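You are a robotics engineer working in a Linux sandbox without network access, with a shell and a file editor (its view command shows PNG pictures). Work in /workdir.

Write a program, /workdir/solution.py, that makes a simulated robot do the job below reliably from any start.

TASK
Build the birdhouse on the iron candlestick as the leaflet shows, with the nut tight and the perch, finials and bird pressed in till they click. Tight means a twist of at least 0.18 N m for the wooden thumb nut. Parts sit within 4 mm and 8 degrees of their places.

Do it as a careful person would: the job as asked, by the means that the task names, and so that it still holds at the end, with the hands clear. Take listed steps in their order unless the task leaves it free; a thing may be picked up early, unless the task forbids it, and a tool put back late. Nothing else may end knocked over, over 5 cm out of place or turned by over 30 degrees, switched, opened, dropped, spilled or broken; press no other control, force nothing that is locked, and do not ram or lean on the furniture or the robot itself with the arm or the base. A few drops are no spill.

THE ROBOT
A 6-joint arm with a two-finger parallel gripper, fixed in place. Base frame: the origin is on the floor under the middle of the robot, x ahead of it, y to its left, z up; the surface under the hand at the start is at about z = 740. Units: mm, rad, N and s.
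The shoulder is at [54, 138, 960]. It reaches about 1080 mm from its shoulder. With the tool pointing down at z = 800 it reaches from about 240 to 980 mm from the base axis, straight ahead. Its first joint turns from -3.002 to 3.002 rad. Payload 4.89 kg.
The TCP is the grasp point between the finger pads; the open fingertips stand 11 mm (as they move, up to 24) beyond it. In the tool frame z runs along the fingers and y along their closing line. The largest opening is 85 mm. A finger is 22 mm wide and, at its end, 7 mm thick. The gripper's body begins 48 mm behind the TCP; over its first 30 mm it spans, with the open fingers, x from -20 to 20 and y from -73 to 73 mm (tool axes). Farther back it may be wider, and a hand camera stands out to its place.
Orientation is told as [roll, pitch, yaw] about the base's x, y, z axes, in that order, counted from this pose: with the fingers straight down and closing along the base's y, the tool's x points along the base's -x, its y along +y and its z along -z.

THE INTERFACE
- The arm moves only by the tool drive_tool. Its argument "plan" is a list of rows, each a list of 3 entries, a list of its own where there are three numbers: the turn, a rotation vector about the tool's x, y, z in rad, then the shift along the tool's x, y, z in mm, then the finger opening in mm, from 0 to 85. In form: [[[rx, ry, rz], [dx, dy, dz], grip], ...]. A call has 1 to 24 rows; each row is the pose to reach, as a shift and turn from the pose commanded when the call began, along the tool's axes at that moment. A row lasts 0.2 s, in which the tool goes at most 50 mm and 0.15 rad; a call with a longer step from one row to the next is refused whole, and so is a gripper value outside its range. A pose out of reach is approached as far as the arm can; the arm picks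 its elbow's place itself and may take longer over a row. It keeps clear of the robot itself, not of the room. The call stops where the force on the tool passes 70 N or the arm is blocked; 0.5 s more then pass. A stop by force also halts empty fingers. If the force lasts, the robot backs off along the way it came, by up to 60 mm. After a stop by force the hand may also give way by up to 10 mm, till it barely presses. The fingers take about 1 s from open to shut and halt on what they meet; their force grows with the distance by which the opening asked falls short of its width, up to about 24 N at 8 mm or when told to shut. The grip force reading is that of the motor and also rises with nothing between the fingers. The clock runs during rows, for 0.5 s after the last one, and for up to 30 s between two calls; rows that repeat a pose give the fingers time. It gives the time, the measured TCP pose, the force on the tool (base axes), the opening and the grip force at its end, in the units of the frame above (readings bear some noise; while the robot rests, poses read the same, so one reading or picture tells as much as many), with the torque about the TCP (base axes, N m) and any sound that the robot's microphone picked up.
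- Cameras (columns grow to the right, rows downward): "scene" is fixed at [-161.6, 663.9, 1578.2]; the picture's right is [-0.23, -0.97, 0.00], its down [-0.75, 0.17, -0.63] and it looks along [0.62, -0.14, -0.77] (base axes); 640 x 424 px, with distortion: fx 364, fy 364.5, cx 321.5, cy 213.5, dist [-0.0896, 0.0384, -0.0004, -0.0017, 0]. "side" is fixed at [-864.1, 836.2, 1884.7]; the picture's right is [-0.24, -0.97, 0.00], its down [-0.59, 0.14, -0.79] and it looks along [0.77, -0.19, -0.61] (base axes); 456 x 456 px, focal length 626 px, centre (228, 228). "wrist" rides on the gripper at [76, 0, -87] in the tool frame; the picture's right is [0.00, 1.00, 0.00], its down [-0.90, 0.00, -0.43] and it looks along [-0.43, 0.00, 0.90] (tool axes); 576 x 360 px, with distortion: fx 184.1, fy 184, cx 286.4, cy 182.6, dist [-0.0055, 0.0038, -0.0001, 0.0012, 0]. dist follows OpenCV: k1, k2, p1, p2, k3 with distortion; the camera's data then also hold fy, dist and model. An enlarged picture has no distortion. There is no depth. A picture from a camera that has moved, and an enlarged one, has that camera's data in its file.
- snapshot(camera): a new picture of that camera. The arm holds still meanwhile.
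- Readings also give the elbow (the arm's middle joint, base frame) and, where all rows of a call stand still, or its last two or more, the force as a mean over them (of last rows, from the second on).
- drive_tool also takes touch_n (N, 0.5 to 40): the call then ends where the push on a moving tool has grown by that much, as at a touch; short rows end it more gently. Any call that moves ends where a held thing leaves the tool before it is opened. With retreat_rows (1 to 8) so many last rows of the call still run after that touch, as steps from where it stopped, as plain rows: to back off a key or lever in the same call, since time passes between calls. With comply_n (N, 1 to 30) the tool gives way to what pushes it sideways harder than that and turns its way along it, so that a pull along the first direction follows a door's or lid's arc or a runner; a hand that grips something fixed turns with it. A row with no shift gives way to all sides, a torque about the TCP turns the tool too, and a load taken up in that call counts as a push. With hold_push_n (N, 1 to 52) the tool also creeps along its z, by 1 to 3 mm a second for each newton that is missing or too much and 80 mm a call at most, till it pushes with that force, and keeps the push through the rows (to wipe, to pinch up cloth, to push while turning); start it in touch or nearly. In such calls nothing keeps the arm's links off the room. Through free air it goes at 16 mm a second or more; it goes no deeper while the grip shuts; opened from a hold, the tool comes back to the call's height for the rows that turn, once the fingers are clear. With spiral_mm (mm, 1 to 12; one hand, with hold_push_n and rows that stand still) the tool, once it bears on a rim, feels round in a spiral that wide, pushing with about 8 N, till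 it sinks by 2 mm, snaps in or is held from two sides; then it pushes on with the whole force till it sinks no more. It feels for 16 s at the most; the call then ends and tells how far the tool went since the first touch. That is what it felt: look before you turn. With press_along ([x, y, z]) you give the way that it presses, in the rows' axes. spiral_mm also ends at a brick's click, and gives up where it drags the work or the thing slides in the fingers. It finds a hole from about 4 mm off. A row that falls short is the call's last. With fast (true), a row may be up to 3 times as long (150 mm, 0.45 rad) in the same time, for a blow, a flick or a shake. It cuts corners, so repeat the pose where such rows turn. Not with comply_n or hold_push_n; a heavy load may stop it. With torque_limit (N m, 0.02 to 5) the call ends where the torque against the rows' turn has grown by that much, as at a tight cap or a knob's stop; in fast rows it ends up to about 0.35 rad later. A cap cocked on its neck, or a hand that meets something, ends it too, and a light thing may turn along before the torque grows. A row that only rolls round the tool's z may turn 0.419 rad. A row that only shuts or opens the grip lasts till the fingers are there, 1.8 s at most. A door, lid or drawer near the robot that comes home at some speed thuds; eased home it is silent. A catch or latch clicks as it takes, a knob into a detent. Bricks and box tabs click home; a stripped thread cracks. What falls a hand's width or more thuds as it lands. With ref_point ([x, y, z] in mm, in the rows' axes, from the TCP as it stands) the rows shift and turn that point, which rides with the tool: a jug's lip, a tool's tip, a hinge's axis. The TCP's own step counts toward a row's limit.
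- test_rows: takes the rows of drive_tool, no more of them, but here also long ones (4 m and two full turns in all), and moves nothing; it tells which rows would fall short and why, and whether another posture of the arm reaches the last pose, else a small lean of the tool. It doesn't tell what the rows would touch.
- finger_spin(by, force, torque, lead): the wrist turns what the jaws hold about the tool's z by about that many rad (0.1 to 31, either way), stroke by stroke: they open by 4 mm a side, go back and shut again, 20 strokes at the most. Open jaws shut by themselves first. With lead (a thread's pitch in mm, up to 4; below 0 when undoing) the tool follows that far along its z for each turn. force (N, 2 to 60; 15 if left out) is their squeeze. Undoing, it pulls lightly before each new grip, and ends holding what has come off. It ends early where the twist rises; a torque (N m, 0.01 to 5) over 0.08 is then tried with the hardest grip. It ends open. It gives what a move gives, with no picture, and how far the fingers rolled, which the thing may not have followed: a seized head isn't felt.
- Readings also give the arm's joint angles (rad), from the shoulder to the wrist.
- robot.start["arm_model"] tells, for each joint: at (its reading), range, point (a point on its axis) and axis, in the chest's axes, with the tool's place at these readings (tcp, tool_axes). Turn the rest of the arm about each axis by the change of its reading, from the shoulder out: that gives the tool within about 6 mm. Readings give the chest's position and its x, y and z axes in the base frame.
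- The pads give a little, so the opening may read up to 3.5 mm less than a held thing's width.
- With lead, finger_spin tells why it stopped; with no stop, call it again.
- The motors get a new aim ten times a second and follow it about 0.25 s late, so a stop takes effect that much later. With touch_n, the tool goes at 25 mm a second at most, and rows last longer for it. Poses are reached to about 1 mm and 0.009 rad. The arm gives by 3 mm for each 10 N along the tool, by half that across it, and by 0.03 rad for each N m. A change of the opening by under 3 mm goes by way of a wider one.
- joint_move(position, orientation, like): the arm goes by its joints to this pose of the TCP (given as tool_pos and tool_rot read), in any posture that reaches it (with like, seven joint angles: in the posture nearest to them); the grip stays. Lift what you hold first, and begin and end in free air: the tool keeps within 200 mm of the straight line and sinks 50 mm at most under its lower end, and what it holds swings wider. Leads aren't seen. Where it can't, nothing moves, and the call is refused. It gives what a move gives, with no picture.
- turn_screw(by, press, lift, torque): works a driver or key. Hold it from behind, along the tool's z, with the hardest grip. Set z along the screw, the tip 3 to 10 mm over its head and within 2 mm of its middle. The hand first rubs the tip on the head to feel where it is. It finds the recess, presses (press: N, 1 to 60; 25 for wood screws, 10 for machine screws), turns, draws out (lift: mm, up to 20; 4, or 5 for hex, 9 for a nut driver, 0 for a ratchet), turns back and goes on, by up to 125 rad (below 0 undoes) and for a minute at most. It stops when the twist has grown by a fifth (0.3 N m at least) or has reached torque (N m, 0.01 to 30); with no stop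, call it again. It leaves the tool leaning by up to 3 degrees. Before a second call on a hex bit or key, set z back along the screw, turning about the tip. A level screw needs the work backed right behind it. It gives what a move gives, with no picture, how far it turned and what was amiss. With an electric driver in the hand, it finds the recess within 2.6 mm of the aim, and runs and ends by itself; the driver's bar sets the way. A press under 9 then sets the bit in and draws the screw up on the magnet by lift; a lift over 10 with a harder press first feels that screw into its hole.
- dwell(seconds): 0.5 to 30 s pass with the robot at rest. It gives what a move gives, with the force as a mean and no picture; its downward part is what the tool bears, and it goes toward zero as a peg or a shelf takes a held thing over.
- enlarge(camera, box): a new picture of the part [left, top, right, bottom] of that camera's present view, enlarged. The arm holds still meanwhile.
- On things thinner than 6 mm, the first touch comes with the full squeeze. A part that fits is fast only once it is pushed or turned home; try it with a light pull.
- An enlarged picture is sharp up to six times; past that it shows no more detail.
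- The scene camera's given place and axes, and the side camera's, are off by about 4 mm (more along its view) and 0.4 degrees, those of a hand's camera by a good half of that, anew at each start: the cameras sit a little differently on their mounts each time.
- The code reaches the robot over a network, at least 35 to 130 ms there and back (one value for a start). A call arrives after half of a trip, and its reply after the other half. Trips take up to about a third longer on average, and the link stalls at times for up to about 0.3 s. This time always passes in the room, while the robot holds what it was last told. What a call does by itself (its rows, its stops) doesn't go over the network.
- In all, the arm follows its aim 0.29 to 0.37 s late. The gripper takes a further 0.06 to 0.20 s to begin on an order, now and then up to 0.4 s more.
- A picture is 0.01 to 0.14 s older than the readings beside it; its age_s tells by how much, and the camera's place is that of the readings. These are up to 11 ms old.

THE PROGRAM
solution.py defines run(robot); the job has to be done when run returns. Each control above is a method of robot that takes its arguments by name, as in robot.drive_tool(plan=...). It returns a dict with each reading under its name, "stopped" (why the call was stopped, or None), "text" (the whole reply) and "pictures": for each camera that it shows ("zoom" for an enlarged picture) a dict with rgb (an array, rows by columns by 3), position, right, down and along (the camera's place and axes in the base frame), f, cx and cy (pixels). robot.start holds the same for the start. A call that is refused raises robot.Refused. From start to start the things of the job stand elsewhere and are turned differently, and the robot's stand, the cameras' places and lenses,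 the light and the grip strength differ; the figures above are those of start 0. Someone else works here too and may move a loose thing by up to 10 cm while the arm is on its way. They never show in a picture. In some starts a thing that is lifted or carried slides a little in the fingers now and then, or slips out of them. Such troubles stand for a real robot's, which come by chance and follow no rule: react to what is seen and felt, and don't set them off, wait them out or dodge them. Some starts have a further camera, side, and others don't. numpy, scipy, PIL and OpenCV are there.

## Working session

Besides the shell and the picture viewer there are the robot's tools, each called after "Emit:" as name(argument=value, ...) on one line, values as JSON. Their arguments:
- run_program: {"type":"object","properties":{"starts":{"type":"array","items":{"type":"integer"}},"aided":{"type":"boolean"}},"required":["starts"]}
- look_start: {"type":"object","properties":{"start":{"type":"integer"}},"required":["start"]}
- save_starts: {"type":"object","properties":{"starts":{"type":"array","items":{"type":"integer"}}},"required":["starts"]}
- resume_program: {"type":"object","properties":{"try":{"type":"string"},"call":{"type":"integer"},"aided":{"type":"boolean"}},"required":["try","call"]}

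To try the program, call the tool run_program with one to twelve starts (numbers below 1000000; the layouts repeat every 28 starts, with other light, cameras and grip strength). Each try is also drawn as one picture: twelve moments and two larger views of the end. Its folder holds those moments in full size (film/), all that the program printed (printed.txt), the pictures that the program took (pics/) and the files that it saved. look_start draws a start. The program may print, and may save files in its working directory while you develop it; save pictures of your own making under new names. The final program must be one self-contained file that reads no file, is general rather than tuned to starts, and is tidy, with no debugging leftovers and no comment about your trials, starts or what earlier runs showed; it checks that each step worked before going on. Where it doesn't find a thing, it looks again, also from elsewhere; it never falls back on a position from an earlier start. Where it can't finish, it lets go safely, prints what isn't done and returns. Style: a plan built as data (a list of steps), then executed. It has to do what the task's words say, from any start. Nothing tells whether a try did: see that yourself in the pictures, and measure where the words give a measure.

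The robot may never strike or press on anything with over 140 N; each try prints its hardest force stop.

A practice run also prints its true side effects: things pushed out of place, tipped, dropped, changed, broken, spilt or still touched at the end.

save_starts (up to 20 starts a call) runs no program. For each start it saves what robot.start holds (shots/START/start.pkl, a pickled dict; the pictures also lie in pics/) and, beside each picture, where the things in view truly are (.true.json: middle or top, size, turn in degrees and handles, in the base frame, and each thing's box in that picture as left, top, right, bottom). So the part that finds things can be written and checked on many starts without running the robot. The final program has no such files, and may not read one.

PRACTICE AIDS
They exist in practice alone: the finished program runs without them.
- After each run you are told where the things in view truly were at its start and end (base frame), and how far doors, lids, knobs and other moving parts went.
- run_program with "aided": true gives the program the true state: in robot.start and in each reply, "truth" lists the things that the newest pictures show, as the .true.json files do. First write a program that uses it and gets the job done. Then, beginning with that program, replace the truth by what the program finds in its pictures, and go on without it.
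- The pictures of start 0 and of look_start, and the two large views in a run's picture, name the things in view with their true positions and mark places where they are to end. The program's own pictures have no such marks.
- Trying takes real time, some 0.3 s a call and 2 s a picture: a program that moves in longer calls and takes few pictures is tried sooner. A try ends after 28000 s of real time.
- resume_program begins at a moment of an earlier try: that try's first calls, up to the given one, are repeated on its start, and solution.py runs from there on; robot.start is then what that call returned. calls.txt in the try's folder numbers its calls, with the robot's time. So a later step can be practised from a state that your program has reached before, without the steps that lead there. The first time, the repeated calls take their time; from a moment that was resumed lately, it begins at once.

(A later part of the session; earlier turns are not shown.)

```bash
cd /workdir && wc -l src/*.py && cat mk.sh && cat src/a_geometry.py src/b_kit.py
```

```text
   207 src/a_geometry.py
   194 src/b_kit.py
   405 src/c_vision.py
   127 src/d_arm.py
   451 src/e_plan.py
   627 src/f_build.py
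  2011 total
#!/bin/sh
cd /workdir; cat src/*.py dev/harness.py dev/log.py "$@" > solution.py && python3 -m py_compile solution.py
"""Builds the birdhouse on the iron candlestick, as its leaflet shows.

Lengths are in mm and forces in N. Angles are in degrees, except for joint angles and rotation vectors.
"""
import collections
import functools
import itertools
import math
from dataclasses import dataclass, replace

import cv2
import numpy as np
from scipy.spatial import ConvexHull
from scipy.spatial.transform import Rotation


class Trouble(Exception):
    """Something did not work, and may be tried again."""


class Failure(Exception):
    """The job cannot be finished."""


# ---------------------------------------------------------------- poses and shapes

class Pose:
    """A rigid placement. pose @ pose composes; pose @ points places the points."""

    def __init__(self, p=(0, 0, 0), R=np.eye(3)):
        self.p, self.R = np.array(p, float), np.array(R, float)

    def __matmul__(self, other):
        if isinstance(other, Pose):
            return Pose(self.R @ other.p + self.p, self.R @ other.R)
        return np.asarray(other, float) @ self.R.T + self.p

    def inverse(self):
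        back = np.linalg.inv(self.R)
        return Pose(-back @ self.p, back)

    def moved(self, shift):
        return Pose(self.p + shift, self.R)

    def rotvec(self):
        return Rotation.from_matrix(self.R).as_rotvec()

    def angle(self):
        return math.degrees(np.linalg.norm(self.rotvec()))

    def yaw(self):
        return math.degrees(math.atan2(self.R[1, 0], self.R[0, 0]))

    def towards(self, other, share):
        step = self.inverse() @ other
        return self @ twist(np.r_[step.p, step.rotvec()] * share)


def twist(x):
    return Pose(x[:3], Rotation.from_rotvec(x[3:]).as_matrix())


def turn(axis, degrees):
    return Pose(R=Rotation.from_euler(axis, degrees, degrees=True).as_matrix())


def about(frame, motion):
    """A motion that is given in a frame, in the base frame."""
    return frame @ motion @ frame.inverse()


def at(x=0.0, y=0.0, z=0.0, yaw=0.0):
    return Pose((x, y, z), turn("z", yaw).R)


X, Y, Z = np.eye(3)
DOWN = Pose(R=np.diag([-1.0, 1.0, -1.0]))


def box(x0, x1, y0, y1, z0, z1):
    return np.array(list(itertools.product((x0, x1), (y0, y1), (z0, z1))), float)


def plate(outline, y0, y1):
    """An (x, z) outline, drawn out along y."""
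    return np.array([(x, y, z) for x, z in outline for y in (y0, y1)], float)


def lathe(*profile, sides=20):
    """A (radius, z) profile, turned round z."""
    a = np.arange(sides) * 2 * np.pi / sides
    return np.concatenate([np.c_[r * np.cos(a), r * np.sin(a), np.full(sides, z)] for r, z in profile])


def egg(x, z, length, width, height, pitch=0.0):
    ball = lathe(*[(math.sin(u), math.cos(u)) for u in np.linspace(0.1, np.pi - 0.1, 10)], sides=16)
    return at(x, 0, z) @ turn("y", -pitch) @ (ball[:, [2, 0, 1]] * [length, width, height])


def slot(x, y, length, width):
    """The rim of a slot in the plane z = 0, with that plane's normal."""
    corners = [(-1, -1), (1, -1), (1, 1), (-1, 1)]
    return np.array([(x + i * length / 2, y + j * width / 2, 0) for i, j in corners]), Z


def bore(pose, radius):
    """The rim of a round hole in the xy plane of a pose, with that plane's normal."""
    return pose @ lathe((radius, 0)), pose.R[:, 2]


class Shape:
    """A union of convex solids, with the rims of its holes and points along all its edges."""

    def __init__(self, solids, rims=(), colour=None, step=2.5):
        self.solids, self.colour, self.planes, edges = solids, colour, [], []
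        for points in solids:
            hull = ConvexHull(points)
            normal, corner = hull.equations[:, :3], hull.simplices
            self.planes.append(np.unique(hull.equations.round(5), axis=0))
            i, k = np.nonzero(hull.neighbors > np.arange(len(normal))[:, None])
            j = hull.neighbors[i, k]
            rows = np.c_[points[corner[i, (k + 1) % 3]], points[corner[i, (k + 2) % 3]], normal[i], normal[j]]
            edges.append(rows[(normal[i] * normal[j]).sum(1) < 0.99999])
        edges += [np.c_[loop, np.roll(loop, -1, 0), np.tile(n, (len(loop), 2))] for loop, n in rims]
        start, end, left, right = np.split(np.concatenate(edges), 4, axis=1)
        length = np.linalg.norm(end - start, axis=1)
        count = np.maximum(1, np.round(length / step)).astype(int)
        e = np.repeat(np.arange(len(count)), count)
        along = (np.arange(len(e)) - np.repeat(np.cumsum(count) - count, count) + 0.5) / count[e]
        self.points = start[e] + along[:, None] * (end - start)[e]
        self.tangent = ((end - start) / length[:, None])[e]
        self.weight = np.minimum(1, (length / count)[e] / step)
        self.left, self.right = left[e], right[e]
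        bend = (self.left * self.right).sum(1)
        self.sharp = (bend < 0.8) | (bend > 0.999999)
        self.corners = np.concatenate(solids)
        self.low, self.high = self.corners.min(0), self.corners.max(0)
        self.middle, self.radius = (self.low + self.high) / 2, np.linalg.norm(self.high - self.low) / 2

    def inner(self):
        """Points spread evenly through the shape."""
        points = np.random.default_rng(0).uniform(self.low, self.high, (3000, 3))
        return points[self.depths(points) < -1.5][:60]

    def centre(self):
        """The centre of mass."""
        points = np.random.default_rng(0).uniform(self.low, self.high, (20000, 3))
        return points[self.depths(points) < 0].mean(0)

    def depths(self, points):
        """How far outside each point lies."""
        return np.min([(points @ planes[:, :3].T + planes[:, 3]).max(1) for planes in self.planes], axis=0)

    def hides(self, points, eye, margin):
        """Which points lie behind this shape, grown by the margin, as seen from the eye."""
        hidden = np.zeros(len(points), bool)
        ray = points - eye
        aside = np.linalg.norm(np.cross(ray, self.middle - eye), axis=1)
        near = np.nonzero(aside < (self.radius + 3) * np.linalg.norm(ray, axis=1))[0]
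        for planes in self.planes if len(near) else ():
            a = points[near] @ planes[:, :3].T + planes[:, 3] - margin
            b = planes[:, :3] @ eye + planes[:, 3] - margin
            cut = a / np.where(a == b, 1e-9, a - b)
            enter = np.where((a > 0) & (b <= 0), cut, 0).max(1)
            leave = np.where((a <= 0) & (b > 0), cut, 1).min(1)
            hidden[near] |= (enter < leave) & ~((a > 0) & (b > 0)).any(1)
        return hidden

    def outline(self, eye):
        """The edge points that show from the eye."""
        ray = eye - self.points
        a, b = (ray * self.left).sum(1) > 0, (ray * self.right).sum(1) > 0
        shown = np.nonzero((a != b) | (self.sharp & a & b))[0]
        return shown[~self.hides(self.points[shown], eye, -0.15)]

    def distance(self, points, far):
        """How near the nearest of the points is, up to far."""
        points = points[((points > self.low - far) & (points < self.high + far)).all(1)]
        return self.depths(points).min(initial=far)


@dataclass(eq=False)
class Thing:
    name: str
    shape: Shape
    pose: Pose

    def moved(self, motion):
        return Thing(self.name, self.shape, motion @ self.pose)

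    def middle(self):
        return self.pose @ self.shape.middle

    def corners(self):
        return self.pose @ self.shape.corners

    def gap(self, other, far):
        """The room between two things, up to far."""
        if np.linalg.norm(self.middle() - other.middle()) > self.shape.radius + other.shape.radius + far:
            return far
        relative = self.pose.inverse() @ other.pose
        return min(self.shape.distance(relative @ other.shape.points, far),
                   other.shape.distance(relative.inverse() @ self.shape.points, far))


# ---------------------------------------------------------------- the kit

GABLE_Y, WALL_X, PICKET_Y, PICKET_XS = 42.0, 40.0, -94.0, (19.0, -19.0, 41.0, -41.0, 63.0, -63.0)
PERCH_Z, PEAK_Z, RIDGE_Z, FINIAL_Y = 41.0, 122.0, 92.0, 50.0
TABLE_Z, SEAT_Z, STUD_Z = 740.0, 86.7, 95.0
PEG = lathe((4, 0), (4, -11), sides=12)


def gable(*rims):
    """Origin: the middle of the lower edge. The cleats that guide the walls are on the +y side."""
    cleats = [plate([(x + s * 3.5, 1), (x + s * 11.5, 1), (x + s * 11.5, 61.6), (x + s * 6.5, 61.6),
                     (x + s * 3.5, 56)], 6.01, 11) for x in (-WALL_X, WALL_X) for s in (-1, 1)]
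    board = plate([(-52, 0), (52, 0), (52, 70), (0, PEAK_Z), (-52, 70)], -6, 6)
    shape = Shape([board, box(-25, 25, -6, 6, -11, -0.01), *cleats], rims, "red")
    shape.inner = np.array([(x, y, z) for x, y, z in shape.inner if z > 62 or (abs(x) < 27 and z > 0)])
    return shape


CANDLESTICK = Shape([box(-62, 62, -62, 62, 0, 8.7), lathe((46, 8.71), (46, 14), (12, 30), sides=32),
                     lathe((36, 68), (36, 74.7), sides=32), box(-10.9, 10.9, -10.9, 10.9, 74.71, 84.1),
                     lathe((4, 84.11), (4, STUD_Z), sides=12)], colour="black")
FLOOR_SLOTS = [slot(0, 0, 24.8, 24.8), slot(0, GABLE_Y, 53.5, 15), slot(0, -GABLE_Y, 53.5, 15),
               *[slot(x, PICKET_Y, 17.4, 9.1) for x in PICKET_XS]]
FLOOR = Shape([box(-76, 76, -104.5, 60.5, -12, 0), box(-20, 20, -71.5, -55, 0.01, 15)],
              FLOOR_SLOTS + [(loop - 12 * Z, -Z) for loop, _ in FLOOR_SLOTS[:3]], "green")
NUT = Shape([lathe((16.9, 0.7), (16.6, 16.8), sides=32)], [bore(at(z=0.7) @ turn("x", 180), 4.3)], "brown")
BACK_GABLE = gable()
FRONT_GABLE = gable(bore(at(0, -6, 74.7) @ turn("x", 90), 15), bore(at(0, 6, 74.7) @ turn("x", -90), 15),
                    bore(at(0, -6, PERCH_Z) @ turn("x", 90), 6))
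GABLES = (BACK_GABLE, FRONT_GABLE)
WALL = Shape([box(-35.3, 35.3, -3, 3, 0, 77)], colour="red")
PICKET = Shape([plate([(-7, 0), (7, 0), (7, 43), (0, 52), (-7, 43)], -3, 3)], colour="white")
ROOF = Shape([box(-9.55, 9.55, -64, 64, 68, RIDGE_Z),
              *[plate([(s * 0.01, 65.6), (s * 65.6, 0), (s * 69.4, 3.8), (s * 3.8, 69.4)], -64, 64) for s in (-1, 1)]],
             [bore(at(0, y, RIDGE_Z), 5.8) for y in (-FINIAL_Y, 0, FINIAL_Y)], "grey")
FINIAL = Shape([lathe((8.1, 0.01), (8.1, 3.7), (5, 6.6)), lathe((5, 6.61), (8.5, 11.8), (8.5, 21.6), (2.8, 28.4)),
                lathe((2.8, 28.41), (0.65, 34.5)), PEG], colour="white")
PERCH = Shape([lathe((6.6, 0.01), (6.6, 2.6), (5, 5.3)), lathe((5, 5.31), (5, 28.6)),
               lathe((5, 28.61), (8, 30), (8, 36.4), (4.5, 39.6), (1, 40)), PEG], colour="pine")
BIRD = Shape([egg(1.7, 20.8, 20, 11.5, 11.5, 14.3), egg(15.9, 33.6, 8, 8, 8), egg(-20.5, 24.1, 13.5, 4, 3.6, -19.5),
              lathe((6.8, 0.01), (6.8, 3)), lathe((2.5, 3.01), (2.5, 12), sides=12), PEG], colour="blue")
LEAFLET = Shape([np.array([(x, y, z) for x in (-211, 211) for y, z in ((0, 0), (149, 263), (191, 0))])], colour="white")


def holder(length, width, height, rims):
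    return Shape([box(-length / 2, length / 2, -width / 2, width / 2, 0, height)],
                 [(loop + Z * height, normal) for loop, normal in rims])


PICKET_ROWS = list(itertools.product((-24, 24), (-50, 0, 50)))
GABLE_RACK = holder(270, 60, 19.5, [slot(x, 0, 53.5, 15) for x in (-72, 72)])
WALL_RACK = holder(210, 54, 20, [slot(x, 0, 74, 9.1) for x in (-54, 54)])
PICKET_RACK = holder(90, 150, 18, [slot(x, y, 17.4, 9.1) for x, y in PICKET_ROWS])
TRAY = holder(90, 150, 21.5, [bore(at(x, y), 5.8) for x in (-24, 24) for y in (-40, 40)])

# What stands together on the table: (name, shape, pose), the thing that carries the others first.
GROUPS = [
    [("gable rack", GABLE_RACK, at()), ("front gable", FRONT_GABLE, at(72, 0, 19.6)),
     ("back gable", BACK_GABLE, at(-72, 0, 19.6))],
    [("wall rack", WALL_RACK, at()), ("wall 1", WALL, at(-54, 0, 5.6)), ("wall 2", WALL, at(54, 0, 5.6))],
    [("leaflet", LEAFLET, at())],
    [("floor", FLOOR, at(z=12))],
    [("candlestick", CANDLESTICK, at())],
    [("roof", ROOF, at())],
    [("picket rack", PICKET_RACK, at()),
     *[(f"picket {i + 1}", PICKET, at(x, y, 7)) for i, (x, y) in enumerate(PICKET_ROWS)]],
    [("tray", TRAY, at()), ("perch", PERCH, at(-24, -40, 22)), ("finial 1", FINIAL, at(24, -40, 22)),
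     ("finial 2", FINIAL, at(-24, 40, 22)), ("bird", BIRD, at(24, 40, 22, 90))],
    [("nut", NUT, at())],
]

# The motions that leave a part as it was.
ROUND, HALF_TURNS = [at(yaw=a) for a in range(0, 360, 30)], [at(), at(yaw=180)]
SYMMETRIES = {FLOOR: [at()], FRONT_GABLE: [at()], BACK_GABLE: [at()], BIRD: [at()], PICKET: HALF_TURNS, ROOF: HALF_TURNS,
              WALL: HALF_TURNS + [at(z=77) @ turn(axis, 180) for axis in "xy"], NUT: ROUND, FINIAL: ROUND, PERCH: ROUND}


def squared(shape, pose):
    """The same pose; for a round part that is not upright, with its y axis level."""
    if SYMMETRIES.get(shape) is not ROUND or abs(pose.R[2, 2]) > 0.98:
        return pose
    return pose @ at(yaw=math.degrees(math.atan2(pose.R[2, 1], pose.R[2, 0])))


def misplacement(thing, goal):
    """How far a thing's middle is from where it would be in the goal pose, and by how much it is turned."""
    errors = [(goal @ same).inverse() @ thing.pose for same in SYMMETRIES.get(thing.shape, [Pose()])]
    error = min(errors, key=Pose.angle)
    angle = math.degrees(math.acos(min(1, error.R[2, 2]))) if SYMMETRIES.get(thing.shape) is ROUND else error.angle()
    return math.dist(error @ thing.shape.middle, thing.shape.middle), angle


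@functools.cache
def rests(shape):
    """The poses in which a part can rest on the plane z = 0 with its centre over the origin, the lowest first."""
    planes, poses = ConvexHull(shape.corners).equations, []
    heights = -(planes[:, :3] @ shape.centre + planes[:, 3])
    for height, down in zip(np.sort(heights), planes[np.argsort(heights), :3]):
        foot = shape.corners[(shape.corners - shape.centre) @ down > height - 0.5] - shape.centre
        lying = Pose(R=Rotation.align_vectors([-Z], [down])[0].as_matrix())
        stable = ConvexHull((lying @ foot)[:, :2]).equations[:, 2].max() < -0.06 * height
        if stable and all((pose @ same).R[2] @ down > -0.9 for pose in poses for same in SYMMETRIES[shape]):
            lying = squared(shape, lying)
            poses.append(lying.moved(Z * height - lying @ shape.centre))
    return poses


# ---------------------------------------------------------------- the robot's build

SHOULDER = np.array([60.0, 0.0, 960.0])
UPPER_ARM, FOREARM, WRIST_SIDE, WRIST_OUT, WRIST_TO_TCP = 425.0, 392.0, 134.0, 100.0, 242.0
ROLL_LIMIT = 2.98
CAMERA_MOUNT = at(75.6, 0, -87.5) @ turn("y", -25.5) @ turn("z", 90)


def fingertip(opening):
    """How far the fingertips stand beyond the TCP."""
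    return math.sqrt(57.15 ** 2 - (opening / 2 - 5.6) ** 2) - 32.9


def pads(opening):
    tip = fingertip(opening)
    half = [(11, tip - 37.5), (11, tip - 4), (9.8, tip - 1.2), (7, tip)]
    outline = [(s * x, z) for x, z in half for s in (-1, 1)]
    return [plate(outline, s * opening / 2, s * (opening / 2 + 6.6)) for s in (-1, 1)]


@functools.cache
def hand_shape(opening):
    """The gripper and its camera in the tool frame."""
    def link(half_width, side, *joints, radius=6.5):
        return np.array([(x, side * (y + radius * math.cos(a)), z + radius * math.sin(a)) for y, z in joints
                         for a in np.arange(8) * np.pi / 4 for x in (-half_width, half_width)])

    inner, tip = opening / 2, fingertip(opening)
    swing = math.asin((inner - 5.6) / 57.15) - 0.70
    knuckle = (30.6 + 31.8 * math.cos(swing + 0.13), -83.4 - 31.8 * math.sin(swing + 0.13))
    solids = [lathe((38, -78), (42, -150), (42, -200), sides=12), box(-20, 20, -38, 38, -78, -62),
              box(-56, -38, -17, 17, -135, -70), CAMERA_MOUNT @ box(-19, 19, -19, 19, -32, -8), *pads(opening)]
    for side in (-1, 1):
        backing = [(x, side * (inner + y), tip - z) for x in (-7.5, 7.5)
                   for y, z in ((6.6, 5.7), (11.4, 5.9), (13.2, 9), (13.4, 45), (6.6, 45))]
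        solids += [np.array(backing), link(7.5, side, (inner + 7.8, tip - 42), (inner + 25.7, tip - 51)),
                   link(19.5, side, (inner + 7.8, tip - 45), (12.7, -77)),
                   link(13.5, side, (inner + 25.7, tip - 51), knuckle, (30.6, -83.4))]
    return Shape(solids, step=4)


def hand_at(tool, opening):
    return Thing("hand", hand_shape(round(min(85, max(1, opening)))), tool)


def joints_for(tool):
    """The six joint angles for a tool pose, and how much farther the arm could stretch."""
    axis = tool.R[:, 2]
    wrist = tool.p - WRIST_TO_TCP * axis - SHOULDER
    pan = math.atan2(wrist[1], wrist[0]) - math.asin(WRIST_SIDE / max(WRIST_SIDE, math.hypot(*wrist[:2])))
    out, side = np.array([math.cos(pan), math.sin(pan), 0]), np.array([-math.sin(pan), math.cos(pan), 0])
    link = np.cross(axis, side)
    bend = math.atan2(np.linalg.norm(link), axis @ side)
    link /= np.linalg.norm(link) + 1e-12
    x, z = (wrist - WRIST_OUT * link) @ out, (wrist - WRIST_OUT * link)[2]
    elbow = math.acos(np.clip((x * x + z * z - UPPER_ARM ** 2 - FOREARM ** 2) / (2 * UPPER_ARM * FOREARM), -1, 1))
    lift = math.atan2(x, z) - math.atan2(FOREARM * math.sin(elbow), UPPER_ARM + FOREARM * math.cos(elbow))
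    pitch = lift + elbow + math.atan2(link[2], link @ out)
    roll = math.atan2(link @ tool.R[:, 1], -link @ tool.R[:, 0])
    return np.array([pan, lift, elbow, pitch, bend, roll]), UPPER_ARM + FOREARM - math.hypot(x, z)


def arm_at(joints):
    """The tool pose for six joint angles, and points along the wrist and the forearm."""
    pan, lift, elbow, pitch, bend, roll = joints
    out, side = np.array([math.cos(pan), math.sin(pan), 0]), np.array([-math.sin(pan), math.cos(pan), 0])
    fore = math.sin(lift + elbow) * out + math.cos(lift + elbow) * Z
    end = SHOULDER + UPPER_ARM * (math.sin(lift) * out + math.cos(lift) * Z) + FOREARM * fore
    link = math.cos(pitch - lift - elbow) * out + math.sin(pitch - lift - elbow) * Z
    wrist = end + WRIST_SIDE * side + WRIST_OUT * link
    axis = math.cos(bend) * side + math.sin(bend) * np.cross(side, link)
    x = -math.cos(roll) * link - math.sin(roll) * np.cross(axis, link)
    points = [wrist, wrist - WRIST_OUT * link, end + WRIST_SIDE / 2 * side, *[end - d * fore for d in (0, 80, 160, 240)]]
    return Pose(wrist + WRIST_TO_TCP * axis, np.c_[x, np.cross(axis, x), axis]), np.array(points)


def reachable(tool, spare=3.0):
    joints, slack = joints_for(tool)
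    return slack >= spare and abs(joints[5]) < ROLL_LIMIT and 0.35 < joints[4] < np.pi - 0.35


def polar(point):
    """Radius and bearing of a point about the arm's base."""
    x, y = np.asarray(point)[:2] - SHOULDER[:2]
    return math.hypot(x, y), math.degrees(math.atan2(y, x))
```

```bash
cd /workdir && cat src/c_vision.py
```

```text
# ---------------------------------------------------------------- seeing

# log(red / green), log(blue / green) and log brightness: of the table's wood, and of each colour against the wood.
WOOD = (0.27, -0.39, 4.6)
TONES = {"green": (-0.39, 0.05, 0.0), "black": (-0.16, 0.27, -0.8), "brown": (0.07, 0.05, -0.35),
         "grey": (-0.23, 0.32, -0.1), "red": (0.73, 0.19, -0.6), "white": (-0.15, 0.21, 0.25),
         "pine": (0.02, -0.03, 0.1), "blue": (-0.6, 0.65, 0.05), "wood": (0, 0, 0)}


class View:
    """An undistorted picture with its camera's pose, and the hand as it stood."""

    def __init__(self, rgb, focal, centre, camera, hand):
        self.rgb, self.focal, self.centre, self.camera, self.hand = rgb, focal, np.array(centre), camera, hand

    def smooth(self):
        return cv2.GaussianBlur(self.rgb.astype(np.float32), (0, 0), 0.7)

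    def pixels(self, local):
        return local[..., :2] / np.maximum(local[..., 2:], 1) * self.focal + self.centre

    def project(self, points):
        return self.pixels(self.camera.inverse() @ points)

    def contains(self, pixels):
        return ((pixels > 2) & (pixels < np.array(self.rgb.shape[1::-1]) - 3)).all(-1)

    def in_sight(self, points, others, owner=None):
        """Which points lie in the picture with nothing before them but the thing that they belong to."""
        local = self.camera.inverse() @ points
        seen = self.contains(self.pixels(local)) & (local[:, 2] > 20)
        for other in (self.hand, *others):
            if other.name != owner:
                back, margin = other.pose.inverse(), 1 if other is self.hand and owner != "fingers" else -0.8
                seen[seen] = ~other.shape.hides(back @ points[seen], back @ self.camera.p, margin)
        return seen

    def shown(self, thing, others):
        """The edge points of a thing that are in sight."""
        index = thing.shape.outline(thing.pose.inverse() @ self.camera.p)
        return index[self.in_sight(thing.pose @ thing.shape.points[index], others, thing.name)]

    def tones(self):
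        red, green, blue = np.moveaxis(np.log(self.smooth + 6), 2, 0)
        tones = np.stack([red - green, blue - green, (red + green + blue) / 3], axis=2)
        some = tones[::4, ::4]
        wooden = (abs(some - WOOD) < (0.15, 0.2, 0.8)).all(2)
        off_middle = np.linalg.norm(np.argwhere(wooden) - np.array(wooden.shape) / 2, axis=1)
        wood = some[wooden][np.argsort(off_middle)[:wooden.size // 8]]
        return tones - np.float32(np.median(wood, axis=0) if len(wood) > wooden.size // 12 else WOOD)

    def likeness(self, colour, known=()):
        """How well each pixel fits a colour, from 0 to 1; 0 where a known thing accounts for that colour."""
        tone = np.float32(TONES[colour])
        doubt = np.float32([0.06 + 0.2 * np.hypot(*tone[:2])] * 2 + [0.4])
        likeness = np.exp(-(((self.tones - tone) / doubt) ** 2).sum(2) / 2)
        if colour == "white":
            likeness[self.smooth.min(2) > 225] = 1
        for thing in (t for t in known if t.shape.colour == colour):
            for solid in thing.shape.solids:
                grown = solid + np.sign(solid - solid.mean(0)) * (6 if thing.shape is LEAFLET else 0)
                likeness[self.patch(self.camera.inverse() @ thing.pose @ grown)] = 0
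        return likeness

    def coloured(self, things, others):
        """How well the picture shows the colours of the things where they are thought to be."""
        values = []
        for thing in (t for t in things if t.shape.colour):
            points = thing.pose @ thing.shape.inner
            points = points[self.in_sight(points, [*things, *others], thing.name)]
            values += list(lookup(self.likeness(thing.shape.colour), self.project(points)))
        return np.mean(np.minimum(1, 4 * np.array(values))) if values else 0.8

    def edge_maps(self):
        """For each of eight directions, how clearly an edge runs that way through each pixel."""
        fine = self.smooth - cv2.GaussianBlur(self.smooth, (0, 0), 2.5)
        dx, dy = (cv2.Sobel(fine, -1, *order, scale=0.25) for order in ((1, 0), (0, 1)))
        xx, yy, xy = (dx * dx).sum(2), (dy * dy).sum(2), (dx * dy).sum(2)
        strength, across = (xx + yy) / (xx + yy + 50), np.arctan2(2 * xy, xx - yy) / 2
        return [strength * np.sin(across - k * math.pi / 8) ** 12 for k in range(8)]

    def patch(self, local):
        """The rows and columns of the pixels that a convex solid covers; its corners are in the camera's frame."""
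        mask = np.zeros(self.rgb.shape[:2], np.uint8)
        front, back = local[local[:, 2] > 10], local[local[:, 2] <= 10, None]
        if len(front):
            cuts = front + (back - front) * ((front[:, 2:] - 10) / (front[:, 2:] - back[..., 2:]))
            cv2.fillConvexPoly(mask, cv2.convexHull(np.int32(self.pixels(np.vstack([front, *cuts])).round())), 1)
        return np.nonzero(mask)

    def depth_map(self, things):
        """How far from the camera's plane the nearest of the things lies at each pixel."""
        depth = np.full(self.rgb.shape[:2], 1e4, np.float32)
        for thing in things:
            placed = self.camera.inverse() @ thing.pose
            for solid, planes in zip(thing.shape.solids, thing.shape.planes):
                rows, columns = self.patch(placed @ solid)
                normals = planes[:, :3] @ placed.R.T
                offsets = planes[:, 3] - normals @ placed.p
                rays = np.c_[(np.c_[columns, rows] - self.centre) / self.focal, np.ones(len(rows))]
                entry = offsets[offsets > 0] / np.maximum(1e-3, -rays @ normals[offsets > 0].T)
                depth[rows, columns] = np.minimum(depth[rows, columns], entry.max(1, initial=0))
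        return depth


def lookup(image, pixels, *layer):
    """The values of an image at the nearest pixels, 0 outside it."""
    column, row = np.moveaxis(np.rint(pixels).astype(int), -1, 0)
    inside = (column >= 0) & (row >= 0) & (column < image.shape[-1]) & (row < image.shape[-2])
    return image[(*layer, row * inside, column * inside)] * inside


def sample(image, pixels):
    pixels = pixels.astype(np.float32)
    return cv2.remap(image, pixels[..., 0], pixels[..., 1], cv2.INTER_LINEAR, borderMode=cv2.BORDER_REPLICATE)


class Slack:
    """A small motion that is sought. The spread is the doubt about it, along and about the axes of a frame."""

    def __init__(self, spread):
        self.pose, self.stiffness = Pose(), np.r_[spread[:3], np.radians(spread[3:])] ** -2.0


class Edges:
    """The edge points of some things that show in a view, paired with edges of the picture.

    The things move by each of the slacks in turn: {slack: the frame that it is given in}.
    """

    def __init__(self, view, things, others, slacks):
        picks = [(thing, view.shown(thing, [*others, *things])) for thing in things]
        self.view, self.slacks = view, slacks
        self.points = np.concatenate([t.pose @ t.shape.points[i] for t, i in picks])
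        self.tangent = np.concatenate([t.shape.tangent[i] @ t.pose.R.T for t, i in picks])
        self.length = np.concatenate([t.shape.weight[i] for t, i in picks])

    def to_camera(self):
        motion = self.view.camera.inverse()
        for slack, frame in reversed(self.slacks.items()):
            motion = motion @ about(frame, slack.pose)
        return motion

    def pair(self, reach):
        """Finds the likeliest edge of the picture across each point, within about reach."""
        view, to_camera = self.view, self.to_camera()
        local = to_camera @ self.points
        pixels, self.scale = view.pixels(local), view.focal / local[:, 2]
        along = view.pixels(local + self.tangent @ to_camera.R.T) - pixels
        size = np.linalg.norm(along, axis=1) + 1e-9
        along /= size[:, None]
        self.normal = along[:, ::-1] * [-1, 1]
        self.expected = self.length * np.minimum(1, size / self.scale)
        span = int(max(3, reach * np.median(self.scale))) + 2
        steps = np.arange(-span, span + 1)
        grid = pixels[:, None] + steps[None, :, None] * self.normal[:, None]
        profile = sum(sample(view.smooth, grid + k * along[:, None]) for k in (-2, 0, 2)) / 3
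        slope = np.linalg.norm(profile[:, 2:] - profile[:, :-2], axis=2)
        before, middle, after = slope[:, :-2], slope[:, 1:-1], slope[:, 2:]
        strength = middle * ((middle >= before) & (middle > after))
        offset = steps[2:-2] + np.clip((before - after) / np.minimum(before - 2 * middle + after, -1e-6), -1, 1) / 2
        merit = strength ** 2.5 / (strength ** 2 + 64) * np.exp(-2 * (offset / span) ** 2)
        best = np.arange(len(merit)), merit.argmax(1)
        self.found = pixels + offset[best][:, None] * self.normal
        self.weight = self.expected * strength[best] ** 2 / (strength[best] ** 2 + 25)

    def misfit(self):
        """How far each point lies from its edge in pixels, and how that changes with the slacks."""
        local = self.to_camera() @ self.points
        error = ((self.view.pixels(local) - self.found) * self.normal).sum(1)
        pull = np.c_[self.normal, -(self.normal * local[:, :2]).sum(1) / local[:, 2]] * self.scale[:, None]
        frames = [frame.inverse() @ self.view.camera for frame in self.slacks.values()]
        return error, np.hstack([np.c_[pull @ f.R.T, np.cross(f @ local, pull @ f.R.T)] for f in frames])

    def borne_out(self):
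        """The share of the edges that the picture confirms, the rarer direction counting as much as the other."""
        near = abs(self.misfit()[0]) < np.maximum(1, 0.5 * self.scale)
        found, expected = (np.linalg.det(self.normal.T * w @ self.normal) for w in (self.weight * near, self.expected))
        return math.sqrt(max(0, found) / (expected + 1e-6))


def adjust(sights, reach):
    """Takes up the slacks of some edges till they lie on those of the pictures. Returns the share borne out."""
    sights = [edges for edges in sights if len(edges.points) > 5]
    if not sights:
        return 0.0
    slacks = list(dict.fromkeys(slack for edges in sights for slack in edges.slacks))
    columns = [np.concatenate([6 * slacks.index(slack) + np.arange(6) for slack in e.slacks]) for e in sights]
    stiffness = np.concatenate([slack.stiffness for slack in slacks])
    x = np.zeros(len(stiffness))
    for width in [*np.geomspace(reach, 0.7, 3 + round(2.5 * math.log(reach / 0.7))), 0.7]:
        for edges in sights:
            edges.pair(width)
        for _ in range(3):
            matrix, vector = np.diag(stiffness), -stiffness * x
            for edges, index in zip(sights, columns):
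                error, jacobian = edges.misfit()
                soft = np.maximum(0.6, width * edges.scale / 4)
                weighted = jacobian.T * (edges.weight / (1 + (error / soft) ** 2) ** 2 / (2 * soft) ** 2)
                matrix[np.ix_(index, index)] += weighted @ jacobian
                vector[index] -= weighted @ error
            x += np.linalg.solve(matrix, vector)
            for slack, taken in zip(slacks, x.reshape(-1, 6)):
                slack.pose = twist(taken)
    return np.average([edges.borne_out() for edges in sights], weights=[len(edges.points) for edges in sights])


ON_TABLE = (20, 20, 0.3, 0.1, 0.1, 10)
ROUGHLY_ON_TABLE = (20, 20, 3, 0.5, 0.5, 10)


def fit(things, views, others, frame, spread, reach):
    """Moves things as one body till their edges lie on those in the views. Returns the motion and how well they do."""
    slack = Slack(spread)
    quality = adjust([Edges(view, things, others, {slack: frame}) for view in views], reach)
    return about(frame, slack.pose), quality


class Clues:
    """What a view shows of some things that are sought, once the known things are accounted for."""

    def __init__(self, view, sought, known, table):
        self.view, self.depth = view, view.depth_map([view.hand, *known])
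        self.scale = view.focal / (view.camera.p[2] - table)
        self.colours = {t.shape.colour: view.likeness(t.shape.colour, known) for t in sought if t.shape.colour}
        unexplained = np.ones_like(self.depth)
        for thing in known:
            for point in thing.pose @ thing.shape.points[view.shown(thing, known)]:
                cv2.circle(unexplained, np.int32(view.project(point).round()), 2, 0, -1)
        unexplained *= cv2.erode(self.depth, np.ones((7, 7))) > 140
        blots = [np.ones((2 * round(reach * max(1, self.scale)) + 1,) * 2) for reach in (1, 2, 5)]
        edges = np.array([sum(cv2.dilate(m * unexplained, blot) for blot in blots) / 3 for m in view.edge_maps])
        self.edges = edges - 0.6 * edges.mean(0)

    def place(self, points):
        """The pixels of points, and which of them are in sight."""
        local = self.view.camera.inverse() @ points
        pixels = self.view.pixels(local)
        return pixels, local[..., 2] < lookup(self.depth, pixels) + 2


def buried(points, things, table):
    """Which points lie well inside one of the things or under the table's top."""
    inside = points[..., 2] < table - 2
    for thing in things:
        local = thing.pose.inverse() @ points
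        near = ((local > thing.shape.low) & (local < thing.shape.high)).all(-1)
        inside[near] |= thing.shape.depths(local[near]) < -2
    return inside


class Hunt:
    """Looks for things that move as one body, by how well the colours and edges of some views suit them.

    A trial is a row of six: where the anchor, a point inside the largest thing, goes, and the turn about it.
    """

    def __init__(self, things, views, known, table):
        self.clues, self.known, self.table = [Clues(view, things, known, table) for view in views], known, table
        self.random, self.painted = np.random.default_rng(0), [t for t in things if t.shape.colour]
        key = self.key = max(self.painted, key=lambda t: t.shape.radius)
        self.anchor = key.pose @ min(key.shape.inner, key=lambda point: math.dist(point, key.shape.middle))
        self.step = np.clip(key.shape.radius / 8, 4, 16)
        edges = np.concatenate([np.c_[t.pose @ t.shape.points - self.anchor, t.shape.tangent @ t.pose.R.T,
                                      t.shape.left @ t.pose.R.T, t.shape.right @ t.pose.R.T, t.shape.sharp]
                                for t in things])
        share = np.concatenate([t.shape.weight * (1 if t.shape.colour else 0.3) for t in things])
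        self.edges = np.split(self.random.choice(edges, 400, p=share / share.sum()), [3, 6, 9, 12], 1)

    def rate(self, trials, with_edges):
        spin, spots = Rotation.from_rotvec(-trials[:, 3:]).as_matrix(), trials[:, None, :3]
        inner = {thing: spots + (thing.pose @ thing.shape.inner - self.anchor) @ spin for thing in self.painted}
        colour, edge = np.zeros((2, 2, len(trials)))
        for clues, thing in itertools.product(self.clues, self.painted):
            pixels, seen = clues.place(inner[thing])
            colour += (lookup(clues.colours[thing.shape.colour], pixels) * seen).sum(1), seen.sum(1) + 10
        score = colour[0] / colour[1] * (buried(inner[self.key][:, :20], self.known, self.table).mean(1) < 0.33)
        if not with_edges:
            return score
        points, tangent, left, right = (vectors @ spin for vectors in self.edges[:4])
        points += spots
        for clues in self.clues:
            a, b = (np.einsum("ijk,ijk->ij", clues.view.camera.p - points, side) > 0 for side in (left, right))
            pixels, seen = clues.place(points)
            seen &= (a != b) | ((self.edges[4].T > 0) & a & b)
            dx, dy = np.moveaxis(clues.view.project(points + tangent) - pixels, 2, 0)
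            layer = np.rint(np.arctan2(dy, dx) * 8 / np.pi).astype(int) % 8
            edge += (lookup(clues.edges, pixels, layer) * seen).sum(1), seen.sum(1) + 10
        return np.sqrt(score) * edge[0] / edge[1]

    def best(self, trials, count, apart=0.0, with_edges=True):
        """The best trials, so many steps apart."""
        scores = [self.rate(chunk, with_edges) for chunk in np.array_split(trials, 1 + len(trials) // 500)]
        trials, chosen = trials[np.argsort(-np.concatenate(scores))], []
        turns = Rotation.from_rotvec(trials[:, 3:]).as_quat()
        while apart and len(trials) and len(chosen) < count:
            chosen.append(trials[0])
            keep = ((abs(trials - trials[0])[:, :3].max(1) > apart * self.step)
                    | (abs(turns @ turns[0]) < math.cos(math.radians(apart * 5))))
            trials, turns = trials[keep], turns[keep]
        return np.array(chosen or trials[:count])

    def improve(self, trials, freedom, scatters, count):
        """Scatters the best trials again and again, along and about the axes that are free."""
        for scatter in scatters:
            trials = self.best(trials, 60, 1 + 2 * scatter)
            more = np.tile(trials, (30, 1))
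            noise = self.random.normal(0, scatter, more.shape) * freedom * np.repeat([self.step, 0.17], 3)
            turns = Rotation.from_rotvec(noise[:, 3:]) * Rotation.from_rotvec(more[:, 3:])
            trials = np.r_[trials, np.c_[more[:, :3] + noise[:, :3], turns.as_rotvec()]]
        return self.best(trials, count, 2)

    def motions(self, trials):
        return [twist(trial) @ Pose(-self.anchor) for trial in trials]

    def among(self, motions):
        """The likeliest of some motions."""
        return self.motions(self.best(np.array([np.r_[m @ self.anchor, m.rotvec()] for m in motions]), 16, 0.6))

    @staticmethod
    def grid(region, heights, step):
        middle, radius = region
        steps = np.arange(-radius, radius, step)
        points = np.stack(np.meshgrid(steps, steps, heights), axis=-1).reshape(-1, 3)
        return points[np.hypot(*points.T[:2]) < radius] + [middle[0], middle[1], 0]

    def on_table(self, region):
        """The likeliest motions that slide and turn the things over a round region of the table: (middle, radius)."""
        clues, spots = self.clues[0], self.grid(region, self.anchor[2:], self.step)
        colour, size = clues.colours[self.key.shape.colour], (round(4 * self.key.shape.radius * clues.scale),) * 2
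        contrast = (colour - cv2.blur(colour, size)) * (cv2.blur(clues.view.likeness("wood"), size) > 0.05)
        pixels, seen = clues.place(spots)
        merit = seen * lookup(contrast, pixels)
        spots = spots[np.argsort(-merit)[:min(1500, (merit > 0.15).sum())]]
        if not len(spots):
            return []
        turned = [np.c_[spots, np.tile(yaw * Z, (len(spots), 1))] for yaw in np.radians(range(0, 360, 10))]
        trials = np.concatenate([self.best(group, 800, with_edges=False) for group in turned])
        return self.motions(self.improve(trials, (1, 1, 0, 0, 0, 1), (0.7, 0.4, 0.2), 10))

    def anywhere(self, region, top):
        """The likeliest motions that leave a single part in any attitude over a round region, up to a height."""
        shape, step, random, count = self.key.shape, self.step, self.random, 5000
        spots = self.grid(region, np.arange(self.table + 3, top, 1.5 * step), 1.5 * step)
        spots, trials = spots[~buried(spots, self.known, self.table)], []
        merit = np.zeros(len(spots))
        for clues in self.clues:
            width = shape.radius * clues.scale
            clue = (cv2.GaussianBlur(clues.colours[shape.colour], (0, 0), width / 6)
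                    * cv2.GaussianBlur(clues.edges.max(0), (0, 0), width / 3))
            pixels, seen = clues.place(spots)
            merit += np.log(np.where(seen, lookup(clue, pixels) + 0.01, 0.04))
        spots, own = spots[np.argsort(-merit)[:5000]], Rotation.from_matrix(self.key.pose.R)
        lying = Rotation.from_matrix([rest.R for rest in rests(shape)]) * own.inv()
        while len(spots) and len(trials) < 6:
            near = np.linalg.norm(spots - spots[0], axis=1) < shape.radius
            yaws = Rotation.from_rotvec(random.uniform(0, 2 * np.pi, (count, 1)) * Z)
            turns = np.r_[(yaws * lying[random.integers(len(lying), size=count)]).as_rotvec(),
                          Rotation.from_quat(random.normal(size=(count, 4))).as_rotvec()]
            places = random.choice(spots[near][:40], 2 * count) + random.normal(0, step / 2, (2 * count, 3))
            trials.append(self.best(np.c_[places, turns], 2000, with_edges=False))
            spots = spots[~near]
        flips = own * Rotation.from_euler("xy", list(itertools.product((0, 180), range(0, 360, 15))), True) * own.inv()
        trials = [np.c_[np.tile(trial[:3], (len(flips), 1)), (Rotation.from_rotvec(trial[3:]) * flips).as_rotvec()]
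                  for trial in self.improve(np.concatenate(trials), 1, (1, 0.7, 0.5), 12)]
        return self.motions(self.improve(np.concatenate(trials), 1, (0.8, 0.6, 0.4, 0.3, 0.2), 30))


def calibrate(groups, views, finger_view, fingers, far_views, reach):
    """Makes the things on the table, the views of the hand's camera and the far views of the fixed one agree.

    Corrects them all, and returns the correction to the seat of the hand's camera.
    """
    mount, fixed = Slack((3, 3, 3, 0.3, 0.3, 0.3)), Slack((4, 4, 6, 0.5, 0.5, 0.5))
    table = Slack((0.01, 0.01, 3, 0.001, 0.001, 0.001))
    cameras = {view: {mount: view.camera, Slack((0.2, 0.2, 0.2, 0.03, 0.03, 0.03)): view.camera}
               for view in (*views, finger_view)} | {view: {fixed: view.camera} for view in far_views}
    places = [{Slack((10, 10, 0.1, 0.05, 0.05, 3)): group[0].pose, table: Pose()} for group in groups]
    kit = [thing for group in groups for thing in group]
    adjust([Edges(finger_view, [fingers], [], cameras[finger_view]),
            *[Edges(view, group, kit, place | cameras[view]) for view in (*views, *far_views)
              for group, place in zip(groups, places)]], reach)
    for group, place in zip(groups, places):
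        for thing, (slack, frame) in itertools.product(group, place.items()):
            thing.pose = about(frame, slack.pose) @ thing.pose
    for view in cameras:
        view.camera = view.camera @ (fixed if view in far_views else mount).pose.inverse()
    return mount.pose.inverse()


def take_aim(view, things):
    """Corrects the pose of a view's camera roughly, by things whose places are known. Returns how well they fit."""
    fits = []
    for angles in itertools.product((0, -0.6, 0.6, -1.2, 1.2), repeat=2):
        start = about(view.camera, turn("xy", angles))
        motion, quality = fit([t.moved(start) for t in things], [view], [], view.camera, (4, 4, 6, 0.5, 0.5, 0.5), 8)
        fits.append((quality, motion @ start))
    quality, motion = max(fits, key=lambda f: f[0])
    view.camera = motion.inverse() @ view.camera
    return quality
```

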